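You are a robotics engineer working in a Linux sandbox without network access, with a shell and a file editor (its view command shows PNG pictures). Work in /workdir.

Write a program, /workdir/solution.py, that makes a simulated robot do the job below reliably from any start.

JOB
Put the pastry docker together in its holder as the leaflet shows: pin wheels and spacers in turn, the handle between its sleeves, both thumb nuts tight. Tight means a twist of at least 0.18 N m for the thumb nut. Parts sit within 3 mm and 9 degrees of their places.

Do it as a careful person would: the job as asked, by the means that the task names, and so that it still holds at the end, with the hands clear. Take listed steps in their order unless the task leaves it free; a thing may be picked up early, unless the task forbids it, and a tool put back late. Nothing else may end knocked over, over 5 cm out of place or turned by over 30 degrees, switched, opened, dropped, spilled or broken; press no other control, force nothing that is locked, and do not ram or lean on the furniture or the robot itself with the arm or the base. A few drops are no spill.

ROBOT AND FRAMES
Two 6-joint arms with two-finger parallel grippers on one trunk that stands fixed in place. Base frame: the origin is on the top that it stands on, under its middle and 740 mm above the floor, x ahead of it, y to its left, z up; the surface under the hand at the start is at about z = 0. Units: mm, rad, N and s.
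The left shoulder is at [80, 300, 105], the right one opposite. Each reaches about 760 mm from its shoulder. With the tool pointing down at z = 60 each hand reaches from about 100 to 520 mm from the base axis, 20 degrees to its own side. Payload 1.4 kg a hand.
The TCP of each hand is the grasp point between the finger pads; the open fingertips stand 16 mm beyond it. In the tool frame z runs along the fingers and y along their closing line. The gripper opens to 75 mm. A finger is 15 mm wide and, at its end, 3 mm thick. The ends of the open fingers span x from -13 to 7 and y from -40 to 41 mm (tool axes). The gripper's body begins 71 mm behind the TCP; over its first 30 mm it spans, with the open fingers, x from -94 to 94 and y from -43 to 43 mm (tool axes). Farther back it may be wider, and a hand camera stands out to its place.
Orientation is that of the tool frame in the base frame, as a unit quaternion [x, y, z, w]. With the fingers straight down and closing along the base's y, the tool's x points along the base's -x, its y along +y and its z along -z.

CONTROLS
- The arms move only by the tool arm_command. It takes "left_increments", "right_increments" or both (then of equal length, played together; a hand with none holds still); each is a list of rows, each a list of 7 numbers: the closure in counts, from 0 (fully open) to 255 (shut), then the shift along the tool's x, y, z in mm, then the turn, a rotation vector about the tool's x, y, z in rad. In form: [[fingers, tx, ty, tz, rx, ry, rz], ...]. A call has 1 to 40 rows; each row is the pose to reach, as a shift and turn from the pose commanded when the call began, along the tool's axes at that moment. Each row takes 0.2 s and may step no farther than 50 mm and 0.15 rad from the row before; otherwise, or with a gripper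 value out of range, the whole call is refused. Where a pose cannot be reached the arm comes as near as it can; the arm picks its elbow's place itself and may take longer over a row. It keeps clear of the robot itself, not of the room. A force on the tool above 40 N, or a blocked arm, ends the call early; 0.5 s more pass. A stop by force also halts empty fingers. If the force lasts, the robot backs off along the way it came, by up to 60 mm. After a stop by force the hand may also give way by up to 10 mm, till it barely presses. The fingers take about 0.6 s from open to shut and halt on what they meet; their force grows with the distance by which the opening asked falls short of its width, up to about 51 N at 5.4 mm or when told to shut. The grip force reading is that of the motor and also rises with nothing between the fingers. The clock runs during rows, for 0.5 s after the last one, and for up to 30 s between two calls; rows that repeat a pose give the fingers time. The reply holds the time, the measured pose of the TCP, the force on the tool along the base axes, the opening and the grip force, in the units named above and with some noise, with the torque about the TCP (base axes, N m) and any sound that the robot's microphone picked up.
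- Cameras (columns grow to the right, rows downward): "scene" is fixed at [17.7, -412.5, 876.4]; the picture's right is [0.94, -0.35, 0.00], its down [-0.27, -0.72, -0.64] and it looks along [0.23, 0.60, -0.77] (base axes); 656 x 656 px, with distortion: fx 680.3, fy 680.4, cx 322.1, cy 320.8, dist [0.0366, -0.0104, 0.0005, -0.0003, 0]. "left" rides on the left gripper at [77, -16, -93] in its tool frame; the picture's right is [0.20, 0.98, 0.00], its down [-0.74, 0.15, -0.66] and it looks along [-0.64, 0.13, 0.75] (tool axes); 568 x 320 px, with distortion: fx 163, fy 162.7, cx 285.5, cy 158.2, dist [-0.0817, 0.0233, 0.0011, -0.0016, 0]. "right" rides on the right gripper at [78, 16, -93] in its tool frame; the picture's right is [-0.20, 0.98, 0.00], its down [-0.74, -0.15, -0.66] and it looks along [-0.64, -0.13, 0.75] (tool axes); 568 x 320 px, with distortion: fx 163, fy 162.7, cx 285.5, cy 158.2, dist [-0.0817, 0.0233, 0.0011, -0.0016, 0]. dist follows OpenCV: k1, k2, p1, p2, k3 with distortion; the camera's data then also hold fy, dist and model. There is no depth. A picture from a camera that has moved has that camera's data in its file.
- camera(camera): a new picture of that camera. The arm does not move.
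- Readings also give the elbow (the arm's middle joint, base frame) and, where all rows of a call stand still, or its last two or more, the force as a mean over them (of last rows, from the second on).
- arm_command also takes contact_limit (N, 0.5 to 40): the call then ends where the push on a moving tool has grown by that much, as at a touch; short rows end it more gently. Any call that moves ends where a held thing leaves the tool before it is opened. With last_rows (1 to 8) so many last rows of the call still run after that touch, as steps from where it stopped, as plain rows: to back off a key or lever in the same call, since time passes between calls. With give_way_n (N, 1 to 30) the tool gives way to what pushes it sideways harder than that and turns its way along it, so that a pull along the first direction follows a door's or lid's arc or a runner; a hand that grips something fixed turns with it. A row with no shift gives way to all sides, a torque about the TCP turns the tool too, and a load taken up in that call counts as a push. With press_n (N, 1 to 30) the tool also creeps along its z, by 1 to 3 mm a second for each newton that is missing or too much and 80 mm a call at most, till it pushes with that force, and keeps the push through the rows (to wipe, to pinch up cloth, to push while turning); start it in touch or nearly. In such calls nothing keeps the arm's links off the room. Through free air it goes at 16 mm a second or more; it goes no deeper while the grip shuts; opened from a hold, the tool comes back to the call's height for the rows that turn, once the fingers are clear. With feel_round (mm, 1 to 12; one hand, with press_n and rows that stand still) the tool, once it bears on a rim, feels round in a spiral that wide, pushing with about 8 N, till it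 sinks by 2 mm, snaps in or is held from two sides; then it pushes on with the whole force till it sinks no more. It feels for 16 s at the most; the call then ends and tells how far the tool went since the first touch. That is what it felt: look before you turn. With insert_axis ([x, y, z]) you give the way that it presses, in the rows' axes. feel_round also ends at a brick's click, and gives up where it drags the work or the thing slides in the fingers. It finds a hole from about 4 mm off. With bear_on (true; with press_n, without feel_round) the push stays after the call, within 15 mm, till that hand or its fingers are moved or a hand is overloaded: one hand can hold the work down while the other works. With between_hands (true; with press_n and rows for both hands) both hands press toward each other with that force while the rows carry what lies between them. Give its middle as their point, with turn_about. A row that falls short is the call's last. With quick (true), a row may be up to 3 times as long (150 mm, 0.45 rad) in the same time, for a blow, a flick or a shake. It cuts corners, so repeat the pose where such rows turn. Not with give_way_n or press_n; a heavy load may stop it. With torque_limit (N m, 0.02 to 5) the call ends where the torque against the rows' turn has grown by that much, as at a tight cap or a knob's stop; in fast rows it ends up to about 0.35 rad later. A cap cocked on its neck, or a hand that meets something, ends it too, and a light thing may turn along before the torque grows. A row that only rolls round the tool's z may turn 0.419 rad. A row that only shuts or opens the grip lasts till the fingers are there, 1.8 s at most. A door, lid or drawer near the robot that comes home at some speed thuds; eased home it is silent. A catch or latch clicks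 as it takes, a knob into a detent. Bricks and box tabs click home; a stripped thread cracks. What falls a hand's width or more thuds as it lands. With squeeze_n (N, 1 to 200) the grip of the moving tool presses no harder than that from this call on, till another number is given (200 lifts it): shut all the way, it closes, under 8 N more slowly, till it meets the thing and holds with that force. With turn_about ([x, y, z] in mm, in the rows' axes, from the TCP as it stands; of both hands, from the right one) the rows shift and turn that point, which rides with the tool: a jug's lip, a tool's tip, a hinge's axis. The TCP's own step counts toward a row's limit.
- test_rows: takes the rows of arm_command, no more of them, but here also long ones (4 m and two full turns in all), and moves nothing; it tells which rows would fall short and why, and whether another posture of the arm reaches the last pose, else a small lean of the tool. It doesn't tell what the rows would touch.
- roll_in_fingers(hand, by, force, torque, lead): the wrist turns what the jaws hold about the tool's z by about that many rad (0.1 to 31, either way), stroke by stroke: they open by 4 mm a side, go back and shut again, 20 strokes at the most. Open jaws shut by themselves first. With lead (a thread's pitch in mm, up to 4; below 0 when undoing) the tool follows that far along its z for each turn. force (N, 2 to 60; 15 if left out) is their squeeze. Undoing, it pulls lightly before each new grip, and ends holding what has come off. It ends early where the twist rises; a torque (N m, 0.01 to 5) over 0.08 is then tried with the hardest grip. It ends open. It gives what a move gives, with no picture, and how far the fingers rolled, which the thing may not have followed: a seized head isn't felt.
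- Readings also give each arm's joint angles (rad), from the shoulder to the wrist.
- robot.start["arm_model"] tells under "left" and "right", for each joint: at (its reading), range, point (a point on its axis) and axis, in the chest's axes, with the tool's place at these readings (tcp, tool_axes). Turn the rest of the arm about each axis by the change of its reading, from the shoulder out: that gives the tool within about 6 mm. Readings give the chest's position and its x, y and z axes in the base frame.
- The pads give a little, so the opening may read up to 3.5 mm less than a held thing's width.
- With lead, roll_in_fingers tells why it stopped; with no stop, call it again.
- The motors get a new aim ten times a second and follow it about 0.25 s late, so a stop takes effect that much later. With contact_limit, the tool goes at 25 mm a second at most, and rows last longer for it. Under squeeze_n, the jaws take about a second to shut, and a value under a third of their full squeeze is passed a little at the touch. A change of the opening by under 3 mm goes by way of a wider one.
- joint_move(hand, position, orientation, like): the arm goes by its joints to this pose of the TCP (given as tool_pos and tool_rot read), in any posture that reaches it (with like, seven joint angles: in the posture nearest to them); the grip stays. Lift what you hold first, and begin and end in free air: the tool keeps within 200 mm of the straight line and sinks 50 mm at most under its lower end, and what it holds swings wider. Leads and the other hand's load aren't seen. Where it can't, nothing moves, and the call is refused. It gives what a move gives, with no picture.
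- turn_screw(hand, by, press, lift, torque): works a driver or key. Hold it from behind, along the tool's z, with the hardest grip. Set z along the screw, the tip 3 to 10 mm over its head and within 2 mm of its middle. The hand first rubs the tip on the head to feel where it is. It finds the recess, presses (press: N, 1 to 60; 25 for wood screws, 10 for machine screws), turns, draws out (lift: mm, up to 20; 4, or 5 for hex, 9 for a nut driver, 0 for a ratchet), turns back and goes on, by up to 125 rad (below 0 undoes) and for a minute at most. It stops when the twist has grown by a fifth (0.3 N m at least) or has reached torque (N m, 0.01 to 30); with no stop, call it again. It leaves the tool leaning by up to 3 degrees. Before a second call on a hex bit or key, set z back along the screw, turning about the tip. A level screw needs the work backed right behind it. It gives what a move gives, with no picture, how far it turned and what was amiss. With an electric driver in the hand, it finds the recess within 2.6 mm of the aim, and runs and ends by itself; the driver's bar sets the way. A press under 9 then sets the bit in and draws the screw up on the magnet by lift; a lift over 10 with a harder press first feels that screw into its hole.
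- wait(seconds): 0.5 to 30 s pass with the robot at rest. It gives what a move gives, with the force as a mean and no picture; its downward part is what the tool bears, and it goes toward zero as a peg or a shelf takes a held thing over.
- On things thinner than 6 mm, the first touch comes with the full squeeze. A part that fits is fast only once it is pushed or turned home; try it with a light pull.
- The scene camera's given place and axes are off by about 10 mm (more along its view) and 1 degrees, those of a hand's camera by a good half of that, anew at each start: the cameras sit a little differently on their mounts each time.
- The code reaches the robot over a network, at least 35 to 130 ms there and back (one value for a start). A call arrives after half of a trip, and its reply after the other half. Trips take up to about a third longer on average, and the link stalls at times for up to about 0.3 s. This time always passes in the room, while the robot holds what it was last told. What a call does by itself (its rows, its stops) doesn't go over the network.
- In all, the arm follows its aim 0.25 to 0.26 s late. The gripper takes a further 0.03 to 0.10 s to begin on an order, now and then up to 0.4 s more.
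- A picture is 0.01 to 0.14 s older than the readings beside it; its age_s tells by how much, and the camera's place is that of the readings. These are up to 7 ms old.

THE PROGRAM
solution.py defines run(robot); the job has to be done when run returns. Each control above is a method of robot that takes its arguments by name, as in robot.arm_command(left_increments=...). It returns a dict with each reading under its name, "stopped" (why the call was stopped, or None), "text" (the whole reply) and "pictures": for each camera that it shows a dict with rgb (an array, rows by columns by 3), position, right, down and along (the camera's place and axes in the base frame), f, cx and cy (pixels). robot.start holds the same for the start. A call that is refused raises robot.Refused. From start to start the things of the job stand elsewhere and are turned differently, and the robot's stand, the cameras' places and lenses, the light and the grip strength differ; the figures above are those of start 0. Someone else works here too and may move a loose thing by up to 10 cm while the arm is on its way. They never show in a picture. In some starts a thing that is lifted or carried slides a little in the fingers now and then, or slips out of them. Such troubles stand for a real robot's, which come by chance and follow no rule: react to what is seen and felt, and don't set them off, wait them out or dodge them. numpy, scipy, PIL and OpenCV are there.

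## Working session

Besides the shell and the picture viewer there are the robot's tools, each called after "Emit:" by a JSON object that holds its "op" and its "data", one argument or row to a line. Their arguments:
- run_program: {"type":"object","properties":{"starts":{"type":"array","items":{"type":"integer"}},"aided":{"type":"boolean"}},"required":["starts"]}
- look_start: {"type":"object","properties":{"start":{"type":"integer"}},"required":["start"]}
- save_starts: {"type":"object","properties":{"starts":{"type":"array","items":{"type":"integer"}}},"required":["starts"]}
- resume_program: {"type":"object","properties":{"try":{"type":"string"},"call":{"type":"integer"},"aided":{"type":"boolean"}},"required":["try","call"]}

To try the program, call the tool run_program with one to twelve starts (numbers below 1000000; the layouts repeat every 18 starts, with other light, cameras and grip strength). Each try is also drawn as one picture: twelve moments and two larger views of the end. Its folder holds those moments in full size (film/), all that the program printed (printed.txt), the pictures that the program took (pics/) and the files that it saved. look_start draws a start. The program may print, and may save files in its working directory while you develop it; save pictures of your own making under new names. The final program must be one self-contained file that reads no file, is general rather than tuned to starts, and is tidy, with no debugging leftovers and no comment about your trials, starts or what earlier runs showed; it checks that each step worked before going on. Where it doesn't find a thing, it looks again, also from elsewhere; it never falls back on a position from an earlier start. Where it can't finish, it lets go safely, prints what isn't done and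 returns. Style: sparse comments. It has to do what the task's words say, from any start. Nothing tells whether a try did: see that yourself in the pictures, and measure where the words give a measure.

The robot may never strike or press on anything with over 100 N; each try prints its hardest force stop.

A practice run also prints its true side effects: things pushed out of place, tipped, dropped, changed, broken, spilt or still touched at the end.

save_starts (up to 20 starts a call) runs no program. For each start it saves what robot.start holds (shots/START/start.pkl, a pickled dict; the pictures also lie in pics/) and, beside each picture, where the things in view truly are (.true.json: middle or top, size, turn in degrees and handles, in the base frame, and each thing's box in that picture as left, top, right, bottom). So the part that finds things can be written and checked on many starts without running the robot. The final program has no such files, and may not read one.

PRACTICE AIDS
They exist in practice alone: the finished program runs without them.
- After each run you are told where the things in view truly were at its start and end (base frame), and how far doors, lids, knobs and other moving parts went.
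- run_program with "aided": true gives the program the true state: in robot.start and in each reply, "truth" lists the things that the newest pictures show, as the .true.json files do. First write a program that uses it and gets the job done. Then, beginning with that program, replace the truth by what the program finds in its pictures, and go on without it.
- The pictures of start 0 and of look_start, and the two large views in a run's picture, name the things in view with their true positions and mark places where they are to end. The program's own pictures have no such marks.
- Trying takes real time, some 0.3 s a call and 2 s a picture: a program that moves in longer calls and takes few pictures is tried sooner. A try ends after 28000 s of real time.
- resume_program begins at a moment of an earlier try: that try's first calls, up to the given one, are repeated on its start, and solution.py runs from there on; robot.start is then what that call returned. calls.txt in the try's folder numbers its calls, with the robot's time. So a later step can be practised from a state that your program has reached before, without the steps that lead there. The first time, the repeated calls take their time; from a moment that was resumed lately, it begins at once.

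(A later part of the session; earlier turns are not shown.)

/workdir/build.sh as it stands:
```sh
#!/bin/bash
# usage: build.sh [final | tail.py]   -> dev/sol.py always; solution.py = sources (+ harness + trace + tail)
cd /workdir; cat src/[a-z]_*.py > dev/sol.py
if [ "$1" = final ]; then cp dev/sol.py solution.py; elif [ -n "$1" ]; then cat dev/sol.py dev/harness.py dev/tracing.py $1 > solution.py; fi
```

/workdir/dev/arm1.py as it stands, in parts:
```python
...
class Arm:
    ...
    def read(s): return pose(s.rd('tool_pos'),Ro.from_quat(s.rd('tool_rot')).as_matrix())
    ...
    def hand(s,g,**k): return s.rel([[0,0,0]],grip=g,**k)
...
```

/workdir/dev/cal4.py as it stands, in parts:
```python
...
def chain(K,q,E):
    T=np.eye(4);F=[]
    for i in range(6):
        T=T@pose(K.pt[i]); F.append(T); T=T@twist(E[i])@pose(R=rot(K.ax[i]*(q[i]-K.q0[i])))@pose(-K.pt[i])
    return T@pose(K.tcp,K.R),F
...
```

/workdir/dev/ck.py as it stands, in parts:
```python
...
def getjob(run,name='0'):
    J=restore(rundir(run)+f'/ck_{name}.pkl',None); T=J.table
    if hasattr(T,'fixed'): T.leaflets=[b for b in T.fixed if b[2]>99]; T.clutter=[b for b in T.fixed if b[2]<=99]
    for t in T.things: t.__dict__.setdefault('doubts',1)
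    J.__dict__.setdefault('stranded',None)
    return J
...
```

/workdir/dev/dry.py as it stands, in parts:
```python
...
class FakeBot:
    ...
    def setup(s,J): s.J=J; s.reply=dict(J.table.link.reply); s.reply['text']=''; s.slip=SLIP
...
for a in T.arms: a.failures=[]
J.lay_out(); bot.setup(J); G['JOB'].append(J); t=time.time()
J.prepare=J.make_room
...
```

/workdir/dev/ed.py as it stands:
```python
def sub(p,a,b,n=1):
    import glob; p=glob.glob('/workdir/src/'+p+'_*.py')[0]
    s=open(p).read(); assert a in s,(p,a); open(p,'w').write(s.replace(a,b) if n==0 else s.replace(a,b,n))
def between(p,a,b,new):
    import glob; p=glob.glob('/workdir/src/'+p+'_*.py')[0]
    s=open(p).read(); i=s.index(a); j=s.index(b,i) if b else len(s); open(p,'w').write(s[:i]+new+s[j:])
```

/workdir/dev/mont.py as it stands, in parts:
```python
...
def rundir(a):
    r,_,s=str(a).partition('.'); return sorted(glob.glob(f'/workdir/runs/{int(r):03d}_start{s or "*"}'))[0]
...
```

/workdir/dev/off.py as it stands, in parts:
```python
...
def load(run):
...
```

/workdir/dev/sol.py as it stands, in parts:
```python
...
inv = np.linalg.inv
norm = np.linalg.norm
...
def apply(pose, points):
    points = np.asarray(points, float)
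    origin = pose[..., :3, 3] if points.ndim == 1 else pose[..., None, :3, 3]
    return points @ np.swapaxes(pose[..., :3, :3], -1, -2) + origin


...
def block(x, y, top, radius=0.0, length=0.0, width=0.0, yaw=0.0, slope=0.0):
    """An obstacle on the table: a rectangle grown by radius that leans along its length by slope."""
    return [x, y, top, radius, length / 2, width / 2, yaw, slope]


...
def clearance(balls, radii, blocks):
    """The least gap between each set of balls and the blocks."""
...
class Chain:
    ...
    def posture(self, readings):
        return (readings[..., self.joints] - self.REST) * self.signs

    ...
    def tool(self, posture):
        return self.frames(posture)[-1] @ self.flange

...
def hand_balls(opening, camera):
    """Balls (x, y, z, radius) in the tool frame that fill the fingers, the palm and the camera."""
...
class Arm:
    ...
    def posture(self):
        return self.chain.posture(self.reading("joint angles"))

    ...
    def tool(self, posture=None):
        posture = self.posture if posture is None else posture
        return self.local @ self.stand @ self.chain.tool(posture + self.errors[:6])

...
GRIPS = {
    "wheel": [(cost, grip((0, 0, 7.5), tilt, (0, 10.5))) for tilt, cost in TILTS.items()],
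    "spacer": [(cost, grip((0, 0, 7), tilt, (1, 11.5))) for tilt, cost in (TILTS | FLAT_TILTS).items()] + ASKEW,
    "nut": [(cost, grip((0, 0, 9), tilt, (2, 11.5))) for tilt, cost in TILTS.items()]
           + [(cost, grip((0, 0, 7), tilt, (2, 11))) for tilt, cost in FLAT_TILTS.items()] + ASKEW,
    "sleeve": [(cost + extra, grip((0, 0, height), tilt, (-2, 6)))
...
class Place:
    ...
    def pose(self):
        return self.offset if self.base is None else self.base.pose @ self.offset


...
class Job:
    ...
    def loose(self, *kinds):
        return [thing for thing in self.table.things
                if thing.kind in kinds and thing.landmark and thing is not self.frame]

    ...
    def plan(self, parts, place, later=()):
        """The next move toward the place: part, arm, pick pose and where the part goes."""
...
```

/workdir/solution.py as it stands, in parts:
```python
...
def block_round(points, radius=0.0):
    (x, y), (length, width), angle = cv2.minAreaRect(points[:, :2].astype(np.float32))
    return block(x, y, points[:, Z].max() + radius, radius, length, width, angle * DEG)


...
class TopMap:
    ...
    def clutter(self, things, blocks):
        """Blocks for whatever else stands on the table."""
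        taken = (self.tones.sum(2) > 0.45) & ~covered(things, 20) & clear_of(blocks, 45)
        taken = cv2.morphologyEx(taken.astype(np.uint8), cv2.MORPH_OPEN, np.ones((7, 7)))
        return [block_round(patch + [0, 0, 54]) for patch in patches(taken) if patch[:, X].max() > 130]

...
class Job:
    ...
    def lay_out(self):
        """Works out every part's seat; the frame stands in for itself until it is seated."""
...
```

```bash
cd /workdir; awk '/=== step 13/,/=== step 14/' runs/042_start96/trace.txt | sed 's/ [0-9]*s\] */] /; s/  */ /g' | cut -c1-175 | head -70; for s in 90 91 92 94 95 96 98 101 103 104 105 107; do echo -n "$s: plate taps $(awk '/=== step 13/,/=== step 14/' runs/042_start$s/trace.txt | grep -c approach) frame $(awk '/=== step 0/,/=== step 1 /' runs/042_start$s/trace.txt | grep -c approach) handle $(awk '/=== step 11/,/=== step 12/' runs/042_start$s/trace.txt | grep -c approach) nuts $(awk '/=== step 14/,/=== step 16/' runs/042_start$s/trace.txt | grep -c approach) all $(grep -c approach runs/042_start$s/trace.txt) "; grep screwed runs/042_start$s/trace.txt | awk '{printf "%s ", $4}'; echo; done; grep -h -o '"name": "cube tin"[^}]*' shots/14/pics/*.true.json | cut -c1-120 | sort -u | head
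```

```text
[452] === step 13 plate
[452] pick plate [400.7 154.4 15.5] left tilt 24
[456] look l[-19, 19, -1, -24, -24, -76] fix [0.2 0.4 0.2] n7 frame [-0. -0.2 -0. ] [-0.1 -0. -0.2]
[456] refind plate True 0.84 [0. 0. 0.]
[464] picked w29.5
[467] look l[-42, 1, -3, -16, -18, -46] fix [ 0. -0.2 0. ] n4 load plate 0.75 d[-0.2 -0.5 -0.5] [ 1. 0. -0.] w29.5 frame [-0.3 -0.3 -0.1] [ 0.4 -0.2 -0.1]
[470] approach [0. 0.] [-0.2 -0.2]
[472] sink 18.7 -> 15.6 (aim 0.5) (4,) [ 0.9 -0.5] n2 rz 184.1 F [ 1.5 -0.3 9.6] w29.5
[475] look l[-43, 1, -1, -19, -18, -45] fix [ 0.5 0.3 -0.1] n4 load plate 0.72 d[ 0.2 -0.1 -0.3] [ 0. -1. -0.] w29.5 frame [-0.8 -0.2 -0.1] [ 0.6 -0.3 0.3]
[478] approach [-1.2 0. ] [-0.4 -0.2]
[480] sink 18.8 -> 15.1 (aim 0.5) (4,) [-0.1 0.3] n2 rz 183.5 F [-3.3 2.5 3. ] w29.5
[483] look l[-43, 0, 0, -20, -18, -45] fix [ 0.1 -0. -0.3] n4 load plate 0.77 d[0. 0. 0.] [ 0. -1. 0.] w29.5 frame [-0.8 -0.2 -0.1] [ 0.5 -0.3 0.5]
[488] approach [ 1.2 -1. ] [0.2 1.2]
[490] sink 19.3 -> 15.9 (aim 0.5) (4,) [-1. 0.4] n2 rz 184.0 F [-2.2 2.1 4.1] w29.5
[493] look l[-42, -1, 1, -20, -19, -46] fix [ 0.2 0.1 -0. ] n4 load plate 0.80 d[ 0. 0. -0.1] [ 0. -1. 0.] w29.5 frame [-0.8 0.1 -0.1] [ 0.7 -0.2 0.4]
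[498] approach [-0.2 1.7] [ 0.2 -0.1]
[500] sink 19.3 -> 15.0 (aim 0.5) (4,) [-0.3 0. ] n2 rz 183.5 F [-0.1 0.2 8.7] w29.5
[503] look l[-42, -1, 2, -21, -19, -45] fix [ 0.2 -0. -0.1] n5 load plate 0.78 d[-0. -0. -0.] [ 0. -0. -0.] w29.5 frame [-0.7 -0.3 -0.1] [ 0.6 -0.2 0.2]
[508] approach [-1.5 -1.6] [-0.5 -0.1]
[510] sink 18.4 -> 14.9 (aim 0.5) (4,) [-0.6 -0. ] n2 rz 183.3 F [ 0.2 0.3 11.5] w29.5
[513] look l[-42, -2, 3, -23, -20, -45] fix [ 0.5 0.2 -0.5] n4 load plate 0.87 d[ 0.1 -0.1 -0.2] [ 0. -1. -0.] w29.5 frame [-0.5 -0.3 -0.1] [ 0.5 -0.2 0.4]
[517] approach [2.6 0.4] [-0.4 0.1]
[519] sink 19.0 -> 15.5 (aim 0.5) (4,) [-0.6 -0.6] n2 rz 183.6 F [ 1.2 0.3 10.7] w29.5
[522] look l[-41, -3, 4, -23, -20, -46] fix [ 0.7 0.3 -0.3] n5 load plate 0.88 d[-0.1 0.1 0.2] [-0. -1. 0.] w29.5 frame [-0.4 -0.3 -0.1] [ 0.5 -0.2 0.4]
[527] approach [-2.5 1.3] [-0. -0.3]
[529] sink 20.0 -> 15.4 (aim 0.5) (4,) [ 0.3 -1. ] n2 rz 184.0 F [-2.4 2.6 0.6] w29.5
[532] look l[-42, -2, 3, -23, -20, -45] fix [0.3 0.6 0. ] n4 load plate 0.88 d[-0.1 0. 0.1] [-0. -0. 0.] w29.5 frame [-0.9 -0.4 -0.1] [ 0.5 -0.3 0.3]
[534] approach [ 0.8 -2.6] [-0.4 -0. ]
[536] sink 19.0 -> 15.3 (aim 0.5) (4,) [-0.5 -0.3] n2 rz 183.7 F [-3.3 2.2 6.3] w29.5
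[539] look l[-40, -3, 4, -23, -22, -47] fix [ 0.2 -0.2 -0.2] n5 load plate 0.86 d[ 0.1 0. -0.1] [ 0. -1. 0.] w29.5 frame [-0.6 -0.4 -0.1] [ 0.4 -0.2 0. ]
[544] approach [1.6 2.5] [-0.1 -0.4]
[546] sink 18.6 -> 15.8 (aim 0.5) (4,) [ 0.8 -1. ] n2 rz 184.1 F [-0.8 1.7 2.5] w29.5
[549] look l[-41, -3, 4, -23, -22, -47] fix [ 0.5 0.5 -0.1] n4 load plate 0.83 d[ 0.1 0. -0.1] [-0. -1. 0.] w29.5 frame [-0.6 -0.1 -0.1] [ 0.6 -0.2 0.4]
[554] approach [-3.4 -1. ] [-0.1 0.3]
[556] sink 19.5 -> 15.1 (aim 0.5) (4,) [-0.5 0.1] n2 rz 183.7 F [-2.5 1.9 10. ] w29.5
[559] look l[-41, -3, 5, -25, -22, -46] fix [ 0.1 -0.1 0.1] n4 load plate 0.83 d[-0. 0. 0.1] [-0. -1. -0.] w29.5 frame [-0.6 -0.2 -0.1] [ 0.6 -0.2 0.4]
[564] approach [ 3.5 -1.2] [-0.1 -1.4]
[566] sink 19.5 -> 15.8 (aim 0.5) (4,) [-0.1 -1.4] n2 rz 184.2 F [-2.5 3. 3.7] w29.5
[569] look l[-39, -4, 5, -24, -23, -47] fix [ 0.8 0.4 -0.5] n5 load plate 0.86 d[ 0. -0.1 -0.1] [ 0. -0. -0.] w29.5 frame [-0.4 -0.4 -0.1] [ 0.5 -0.2 0.2]
[572] approach [-1.7 3. ] [0.1 0.1]
[574] sink 18.9 -> 15.7 (aim 0.5) (4,) [1.2 0. ] n2 rz 184.0 F [-2.7 2. 2.7] w29.5
[575] SETBACK the plate would not go on < insert<fit_part<advance<mount<work<run<run<run<<module><_run_code<_run
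[579] look l[-40, -4, 3, -23, -24, -46] fix [ 0.3 -0. 0.2] n4 load plate 0.84 d[-0. 0.1 0.3] [-0. -1. 0.] w29.5 frame [-0.5 0. -0. ] [-0.1 -0.2 -0.2]
[584] approach [0. 0.] [-1.1 -0.4]
[586] sink 18.1 -> -0.6 (aim 0.5) (4,) [-0. -1.2] n2 rz 168.2 F [ 1. -0.1 6.9] w29.5
[587] enter plate
[590] look l[-39, -3, 3, -23, -25, -47] fix [ 0.2 -0.1 -0.2] n5 frame [-0.5 0.1 -0.1] [-0.2 -0.2 0.1]
[590] confirm plate 0.79
[590] === step 14 nut
90: plate taps 1 frame 8 handle 1 nuts 5 all 28 6.31 6.21 
91: plate taps 1 frame 1 handle 1 nuts 4 all 20 6.15 6.15 
92: plate taps 4 frame 1 handle 4 nuts 4 all 27 6.31 6.29 
94: plate taps 1 frame 2 handle 1 nuts 5 all 20 6.21 6.12 
95: plate taps 1 frame 1 handle 2 nuts 4 all 22 6.21 6.13 
96: plate taps 13 frame 1 handle 1 nuts 4 all 31 6.22 6.19 
98: plate taps 4 frame 1 handle 1 nuts 4 all 21 6.12 6.07 
101: plate taps 1 frame 2 handle 1 nuts 6 all 21 6.18 6.24 
103: plate taps 7 frame 1 handle 1 nuts 4 all 24 6.17 6.18 
104: plate taps 1 frame 4 handle 1 nuts 6 all 24 6.38 6.18 
105: plate taps 2 frame 1 handle 1 nuts 5 all 21 6.38 6.12 
107: plate taps 2 frame 1 handle 1 nuts 4 all 19 6.21 6.23 
```

View /workdir/runs/042_start104/film.png

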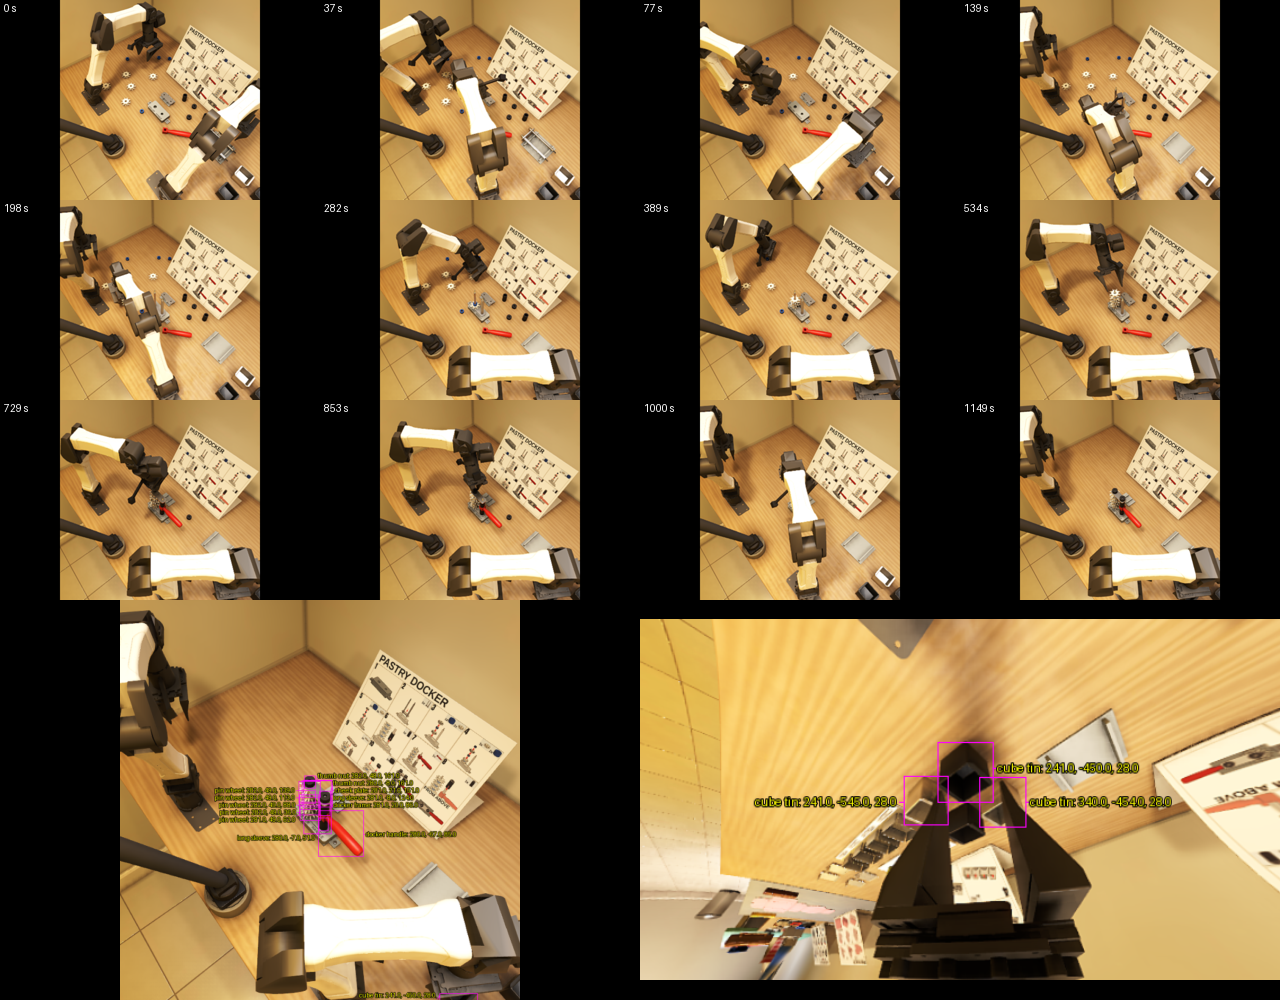

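```bash
cd /workdir; cat dev/ck.py; sed -n 1,40p dev/harness.py | cut -c1-220; awk '/=== step 0/,/=== step 1 /' runs/042_start104/trace.txt | sed 's/ [0-9]*s\] */] /; s/  */ /g' | cut -c1-150 | head -8; grep -l "cube tin" shots/*/pics/*.true.json | head -30 | tr '\n' ' '
```

```text
from off import *
import re,json
exec(open('/workdir/dev/harness.py').read())
NM={'docker frame':'frame','pin wheel':'wheel','spacer ring':'spacer','long sleeve':'sleeve','docker handle':'handle','cheek plate':'plate','thumb nut':'nut'}
def truth(s):
    T={}
    for f in glob.glob(f'/workdir/shots/{s%18}/pics/*.true.json'):
        for t in json.load(open(f))['things']: T[(t['name'],tuple(np.round(t['centre'])))]=t
    return [(NM.get(n,n),np.array(c)) for n,c in T]
def getjob(run,name='0'):
    J=restore(rundir(run)+f'/ck_{name}.pkl',None); T=J.table
    if hasattr(T,'fixed'): T.leaflets=[b for b in T.fixed if b[2]>99]; T.clutter=[b for b in T.fixed if b[2]<=99]
    for t in T.things: t.__dict__.setdefault('doubts',1)
    J.__dict__.setdefault('stranded',None)
    return J
if __name__=='__main__':
  for run in sys.argv[1:]:
    J=getjob(run); tr=truth(int(run.split('.')[1])); print(run,'fixed',[np.round(b[:6]).tolist() for b in J.table.leaflets if b[2]>99])
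    for t in J.table.things:
        d=min([norm(c[:2]-t.middle[:2]) for k,c in tr if k==t.kind],default=-1)
        if d>22: print('   odd',t.kind,t.middle,round(t.support,2))
    for k,c in tr:
        if k in COUNTS and min([norm(c[:2]-t.middle[:2]) for t in J.table.things if k==t.kind],default=99)>22: print('   miss',k,c)


# ---- development harness (not part of the final program)
import pickle, time, traceback, sys, os
np.set_printoptions(precision=1, suppress=True, linewidth=200)
cv2.setNumThreads(1)
class Logged:
    def __init__(s, robot):
        s.robot, s.start, s.Refused = robot, robot.start, robot.Refused
        s.log = [('start', {}, s.strip(robot.start))]; s.last = robot.start; s.truth = robot.start.get('truth')
    def strip(s, r):
        r = dict(r)
        if r.get('pictures'): r['pictures'] = {k: {a: b for a, b in p.items() if a != 'rgb'} for k, p in r['pictures'].items()}
        return r
    def __getattr__(s, name):
        if name.startswith('__'): raise AttributeError(name)
        def call(**k):
            try: r = getattr(s.robot, name)(**k)
            except s.Refused as e:
                s.log.append((name, k, {'refused': str(e)})); raise
            s.log.append((name, k, s.strip(r)))
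            if 'left_tool_pos' in r: s.last = r
            return r
        return call
    def save(s): pickle.dump(s.log, open('log.pkl', 'wb'))
def logged(f):
    def run(robot):
        r = Logged(robot)
        try: f(r)
        finally: r.save()
    return run
class Pk(pickle.Pickler):
    def persistent_id(s, o):
        if isinstance(o, Logged): return ('robot', 0)
        if isinstance(o, type) and o.__module__ == Job.__module__ and globals().get(o.__name__) is o: return ('cls', o.__name__)
        if isinstance(o, Shape):
            for k, v in SHAPES.items():
                if v is o: return ('shape', k)
def checkpoint(job, name):
    t = job.table; tips, t.tips = t.tips, []
[81] === step 0 frame
[81] pick frame [ 365.4 -301.5 24. ] right tilt 40
[84] look r[-12, 7, 17, -16, 38, 98] fix [ 0.3 -2.1 0.5] n10 
[84] refind frame True 0.72 [-2. -1.1 -0. ]
[93] picked w9.6
[96] look r[81, 6, 34, -55, -47, 97] fix [-1.5 -2.1 1. ] n17 load frame 0.51 d[ 2.2 -0.2 6.8] [-0. 1. -0.] w9.6
[101] approach [0. 0.] [-0.2 0.1]
[103] sink 18.3 -> 12.3 (aim 0.5) (6,) [3.8 1.6] n2 rz 101.8 F [-2.4 0. 5. ] w9.6
shots/15/pics/000_left.true.json shots/15/pics/000_right.true.json shots/15/pics/000_scene.true.json 
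```

```bash
cd /workdir/dev; cat > t60.py <<'E'
from ck import *
def check(run,yh):
    J=getjob(run,'0'); T=J.table; log=pickle.load(open(rundir(run)+'/log.pkl','rb')); arm=T.arms[1]
    hx=J.places[0].pose[0,3]; x0=241 if hx>260 else 191
    tins=[block(x0+dx,yh-470+dy,56,0,56,56) for dx in (0,100) for dy in (0,-95)]
    off=J.places[0].pose[:2,3]-[x0+40,yh]
    out=[]
    for i,(n,k,r) in enumerate(log):
        if 'right_joint angles' not in r: continue
        q=arm.chain.posture(np.array(r['right_joint angles'])); hand=hand_balls(r['right_grip_width'],arm.drawn_mount[:3,3]); P=apply(arm.tool(q),hand[:,:3])
        g=clearance(P[:,None],hand[:,3:],tins); out.append((g.min(),i,hand[g.argmin()],P[g.argmin()]))
    o=sorted(out,key=lambda o:o[0])[0]; print(run,'offset',off,'%.1f'%o[0],o[1:]); return J
J=check('42.104',20)
print([np.round(b,1).tolist() for b in J.table.clutter if abs(b[1]+450)<70])
print([(t.kind,t.middle) for t in J.table.things if t.kind in('frame','board')])
for s,y in {90:170,91:320,92:170,94:70,95:370,96:70,98:-30,101:170,103:-30,105:170,107:270}.items(): check(f'42.{s}',y)
E
python3 t60.py
```

```text
42.104 offset [-10.7  -5.9] -16.1 (90, array([ 81.6,  14.7, -99.4,  21. ]), array([ 316.6, -417.1,   54.5]))
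[[221.2, -464.3, 62.0, 0.0, 38.7, 35.0, 1.4, 0.0], [327.5, -463.8, 62.0, 0.0, 16.2, 25.0, 1.6, 0.0]]
[('frame', array([ 365.4, -301.5,   24. ])), ('board', array([ 365.4, -309.5,    9.5]))]
42.90 offset [5.4 2.7] 40.7 (145, array([ 83.5,  17.4, -99.5,  21. ]), array([ 427.2, -251.6,   55.9]))
42.91 offset [17.3 -8.7] 9.9 (182, array([ 83.4,  15.4, -99.2,  21. ]), array([ 323.2, -134.7,   86.7]))
42.92 offset [-10.6  -2. ] 13.7 (150, array([ 81.7,  14.4, -99.3,  21. ]), array([ 303.6, -257.8,   86.3]))
42.94 offset [-12.4   6. ] 32.6 (111, array([ 81.1,  16.5, -99.5,  21. ]), array([ 403.7, -331.2,   56.3]))
42.95 offset [-7.1  1.7] 21.3 (157, array([ 80.6,  16.2, -99.2,  21. ]), array([377.4, -33.2,  70.6]))
42.96 offset [-1.3  2.3] 25.6 (113, array([ 83.3,  14.7, -99.3,  21. ]), array([ 390.3, -344.2,   86.8]))
42.98 offset [-1.4  5.6] 55.2 (140, array([ 83.9,  16.2, -99.3,  21. ]), array([ 357. , -402.2,   86.5]))
42.101 offset [2.9 2.5] 22.9 (130, array([ 81.3,  15.5, -99.4,  21. ]), array([ 362.7, -228.1,   51. ]))
42.103 offset [ 5.9 -3.7] 10.1 (114, array([ 82.7,  14.3, -99.4,  21. ]), array([ 387.7, -447.2,   56.5]))
42.105 offset [-3.3  1.2] 11.3 (107, array([ 82. ,  17.2, -99.4,  21. ]), array([ 366.9, -265.1,   87.5]))
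42.107 offset [4.2 2.9] 24.8 (156, array([ 81.2,  16.1, -99.6,  21. ]), array([ 396.5, -153.5,   87.5]))
```

```bash
cd /workdir/dev; cat > t61.py <<'E'
from ck import *
import functools
YH={0:170,1:320,2:170,3:70,4:70,5:370,6:70,7:70,8:-30,9:-30,10:-130,11:170,12:-30,13:-30,14:20,15:170,16:70,17:270}
for run in sys.argv[1:]:
    lay=int(run.split('.')[1])%18; yh=YH[lay]; line=f'{run} L{lay}'
    for grow in (0,8,14):
        J=getjob(run,'0'); T=J.table; x0=241 if lay!=1 else 191; off=J.places[0].pose[:2,3]-[x0+40,yh]
        tins=[block(x0+dx+off[0],yh-470+dy+off[1],56,0,56,56) for dx in (0,100) for dy in (0,-95)]
        T.clutter=[[*b[:3],b[3]+grow,*b[4:]] for b in T.clutter]
        m=J.plan(J.loose('frame'),J.places[0])
        if m is None: line+=' | none'; continue
        part,arm,tool,stop=m; hand=hand_balls(32,arm.drawn_mount[:3,3]); g=clearance(apply(tool,hand[:,:3]),hand[:,3],tins)
        k=int(np.argmin([norm(inv(part.pose)@tool-x) for _,x in GRIPS['frame']]))
        line+=f" | {arm.side[0]} grip {k} {'direct' if stop is J.places[0] else 'via z%.0f'%stop.pose[2,3]} gap {g:.0f}"
        h=J.plan(J.loose('handle'),J.places[11]); line+=' H'+('none' if h is None else h[1].side[0]+str(int(h[3] is J.places[11])))
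    print(line,flush=True)
E
(python3 t61.py 42.104 42.90 42.91 42.92 42.94 42.95 42.96 42.98 42.101 42.103 > /tmp/a.txt &  python3 t61.py 42.105 42.107 38.75 38.79 38.63 38.64 38.66 38.70 38.57 > /tmp/b.txt; wait); cat /tmp/a.txt /tmp/b.txt; ls ../runs | grep -E "start(14|32|50|86)$"
```

```text
42.104 L14 | r grip 24 direct gap -7 Hl1 | r grip 20 direct gap 3 Hl1 | r grip 8 direct gap 14 Hl1
42.90 L0 | r grip 28 direct gap 38 Hl1 | r grip 28 direct gap 38 Hl1 | r grip 28 direct gap 38 Hl1
42.91 L1 | r grip 12 via z55 gap 9 Hl0 | r grip 5 via z55 gap 37 Hl0 | r grip 5 via z55 gap 37 Hl0
42.92 L2 | r grip 12 via z55 gap 13 Hr1 | r grip 12 via z55 gap 13 Hr1 | r grip 12 via z55 gap 13 Hr1
42.94 L4 | r grip 28 direct gap 39 Hr1 | r grip 28 direct gap 39 Hr1 | r grip 20 direct gap 43 Hr1
42.95 L5 | r grip 20 via z55 gap 22 Hl1 | r grip 20 via z55 gap 22 Hl1 | r grip 8 via z55 gap 31 Hl1
42.96 L6 | r grip 12 direct gap 25 Hr1 | r grip 12 direct gap 25 Hr1 | r grip 12 direct gap 25 Hr1
42.98 L8 | r grip 12 via z55 gap 49 Hr1 | r grip 12 via z55 gap 49 Hr1 | r grip 12 via z55 gap 49 Hr1
42.101 L11 | r grip 24 direct gap 20 Hr1 | r grip 24 direct gap 20 Hr1 | r grip 24 direct gap 20 Hr1
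42.103 L13 | r grip 28 direct gap 12 Hr1 | r grip 28 direct gap 12 Hr1 | r grip 28 direct gap 12 Hr1
42.105 L15 | r grip 12 via z55 gap 10 Hr1 | r grip 12 via z55 gap 10 Hr1 | r grip 5 via z55 gap 37 Hr1
42.107 L17 | r grip 12 via z55 gap 22 Hl1 | r grip 12 via z55 gap 22 Hl1 | r grip 12 via z55 gap 22 Hl1
38.75 L3 | r grip 20 direct gap 11 Hr1 | r grip 12 direct gap 25 Hr1 | r grip 12 direct gap 25 Hr1
38.79 L7 | r grip 28 direct gap 8 Hr1 | r grip 20 direct gap 16 Hr1 | r grip 12 direct gap 30 Hr1
38.63 L9 | r grip 12 via z55 gap 36 Hr1 | r grip 12 via z55 gap 36 Hr1 | r grip 12 via z55 gap 36 Hr1
38.64 L10 | r grip 8 via z55 gap 33 Hr1 | r grip 8 via z55 gap 33 Hr1 | r grip 8 via z55 gap 33 Hr1
38.66 L12 | r grip 20 direct gap 30 Hr1 | r grip 20 direct gap 30 Hr1 | r grip 20 direct gap 30 Hr1
38.70 L16 | r grip 28 direct gap 23 Hl1 | r grip 24 direct gap 24 Hl1 | r grip 20 direct gap 31 Hl1
38.57 L3 | r grip 28 direct gap 3 Hr1 | r grip 20 direct gap 12 Hr1 | r grip 12 direct gap 26 Hr1
034_start32
036_start50
040_start86
```

```bash
cd /workdir/dev; grep -H "pick frame" ../runs/03[4-9]*/trace.txt ../runs/04*/trace.txt | grep -E "right tilt (9|1[0-9])$" | cut -c9-100; sed -i 's/for grow in (0,8,14)/for grow,top in ((12,60),(12,58))/; s/\[\*b\[:3\],b\[3\]+grow/[*b[:2],top,b[3]+grow/' t61.py; (python3 t61.py 42.104 36.50 42.90 42.91 42.92 42.94 42.95 42.96 42.98 42.101 42.103 41.1 > /tmp/a.txt &  python3 t61.py 42.105 42.107 38.75 38.79 38.63 38.64 38.66 38.70 38.57 41.15 38.73 38.74 > /tmp/b.txt; wait); cat /tmp/a.txt /tmp/b.txt
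```

```text
42.104 L14 | r grip 8 direct gap 14 Hl1 | r grip 20 direct gap 3 Hl1
36.50 L14 | r grip 20 direct gap 3 Hl1 | r grip 20 direct gap 3 Hl1
42.90 L0 | r grip 28 direct gap 38 Hl1 | r grip 28 direct gap 38 Hl1
42.91 L1 | r grip 12 via z55 gap 9 Hl0 | r grip 12 via z55 gap 9 Hl0
42.92 L2 | r grip 12 via z55 gap 13 Hr1 | r grip 12 via z55 gap 13 Hr1
42.94 L4 | r grip 20 direct gap 43 Hr1 | r grip 20 direct gap 43 Hr1
42.95 L5 | r grip 20 via z55 gap 22 Hl1 | r grip 20 via z55 gap 22 Hl1
42.96 L6 | r grip 12 direct gap 25 Hr1 | r grip 12 direct gap 25 Hr1
42.98 L8 | r grip 12 via z55 gap 49 Hr1 | r grip 12 via z55 gap 49 Hr1
42.101 L11 | r grip 24 direct gap 20 Hr1 | r grip 24 direct gap 20 Hr1
42.103 L13 | r grip 28 direct gap 12 Hr1 | r grip 28 direct gap 12 Hr1
42.105 L15 | r grip 12 via z55 gap 10 Hr1 | r grip 12 via z55 gap 10 Hr1
42.107 L17 | r grip 12 via z55 gap 22 Hl1 | r grip 12 via z55 gap 22 Hl1
38.75 L3 | r grip 12 direct gap 25 Hr1 | r grip 12 direct gap 25 Hr1
38.79 L7 | r grip 20 direct gap 16 Hr1 | r grip 20 direct gap 16 Hr1
38.63 L9 | r grip 12 via z55 gap 36 Hr1 | r grip 12 via z55 gap 36 Hr1
38.64 L10 | r grip 8 via z55 gap 33 Hr1 | r grip 8 via z55 gap 33 Hr1
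38.66 L12 | r grip 20 direct gap 30 Hr1 | r grip 20 direct gap 30 Hr1
38.70 L16 | r grip 20 direct gap 31 Hl1 | r grip 20 direct gap 31 Hl1
38.57 L3 | r grip 12 direct gap 26 Hr1 | r grip 12 direct gap 26 Hr1Traceback (most recent call last):
  File "/workdir/dev/t61.py", line 15, in <module>
    h=J.plan(J.loose('handle'),J.places[11]); line+=' H'+('none' if h is None else h[1].side[0]+str(int(h[3] is J.places[11])))
                               ~~~~~~~~^^^^
IndexError: list index out of range
Traceback (most recent call last):
  File "/workdir/dev/t61.py", line 15, in <module>
    h=J.plan(J.loose('handle'),J.places[11]); line+=' H'+('none' if h is None else h[1].side[0]+str(int(h[3] is J.places[11])))
                               ~~~~~~~~^^^^
IndexError: list index out of range
```

```bash
cd /workdir/dev; python3 - <<'E'
from ed import *
sub('f', 'block_round(patch + [0, 0, 54])', 'block_round(patch + [0, 0, 40], 12)')
s=open('dry.py').read()
s=s.replace("J.lay_out(); bot.setup(J)","T.clutter=[[*b[:2],60,12,*b[4:]] for b in T.clutter]; J.lay_out(); bot.setup(J)")
open('dry.py','w').write(s)
E
cd ..; ./build.sh final; cd dev; (for r in 42.104 42.90 42.91 42.92 42.94 42.95 42.96 42.98 42.101; do timeout 200 python3 dry.py $r 2>&1 | cut -c1-110 | head -5; done > /tmp/a.txt & for r in 42.103 42.105 42.107 38.75 38.79 38.63 38.64 38.66 38.70; do timeout 200 python3 dry.py $r 2>&1 | cut -c1-110 | head -5; done > /tmp/b.txt; wait); cat /tmp/a.txt /tmp/b.txt | grep .; cd ..; python3 -m pyflakes solution.py 2>&1 | head; grep -n "open(\|pickle\|truth\|say(\|#" solution.py | head -20; awk 'length>120' solution.py | wc -l; wc solution.py
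```

```text
42.104 done 16 [489 758s] 12s
42.90 done 16 [492 841s] 20s
42.91 done 16 [564 948s] 28s
[21 299s] SETBACK no free way < route<travel<go<park<hand_over<pick<fetch<advance<mount<work<<module
42.92 done 16 [518 905s] 14s
42.94 done 16 [504 805s] 13s
42.95 done 16 [502 860s] 29s
42.96 done 16 [489 785s] 11s
42.98 done 16 [521 886s] 14s
42.101 done 16 [492 823s] 12s
42.103 done 16 [488 790s] 12s
42.105 done 16 [506 804s] 18s
42.107 done 16 [530 895s] 23s
38.75 done 16 [488 774s] 15s
38.79 done 16 [504 781s] 12s
38.63 done 16 [503 825s] 16s
38.64 done 16 [500 849s] 18s
38.66 done 16 [493 833s] 12s
38.70 done 16 [507 787s] 9s
python3.13: No module named pyflakes
24:# Geometry
105:# The arms
451:# Pictures
645:# The parts
799:# The scene
1010:# Finding things
1175:# The work place
1415:# Planning
1612:# The job
0
  2080  11612 100069 solution.py
```

```bash
cd /workdir; cp solution.py solution_final_043.py; cp -r src src_043; cmp solution.py dev/sol.py && python3 -c "import solution; print('ok')"
```

```text
ok
```

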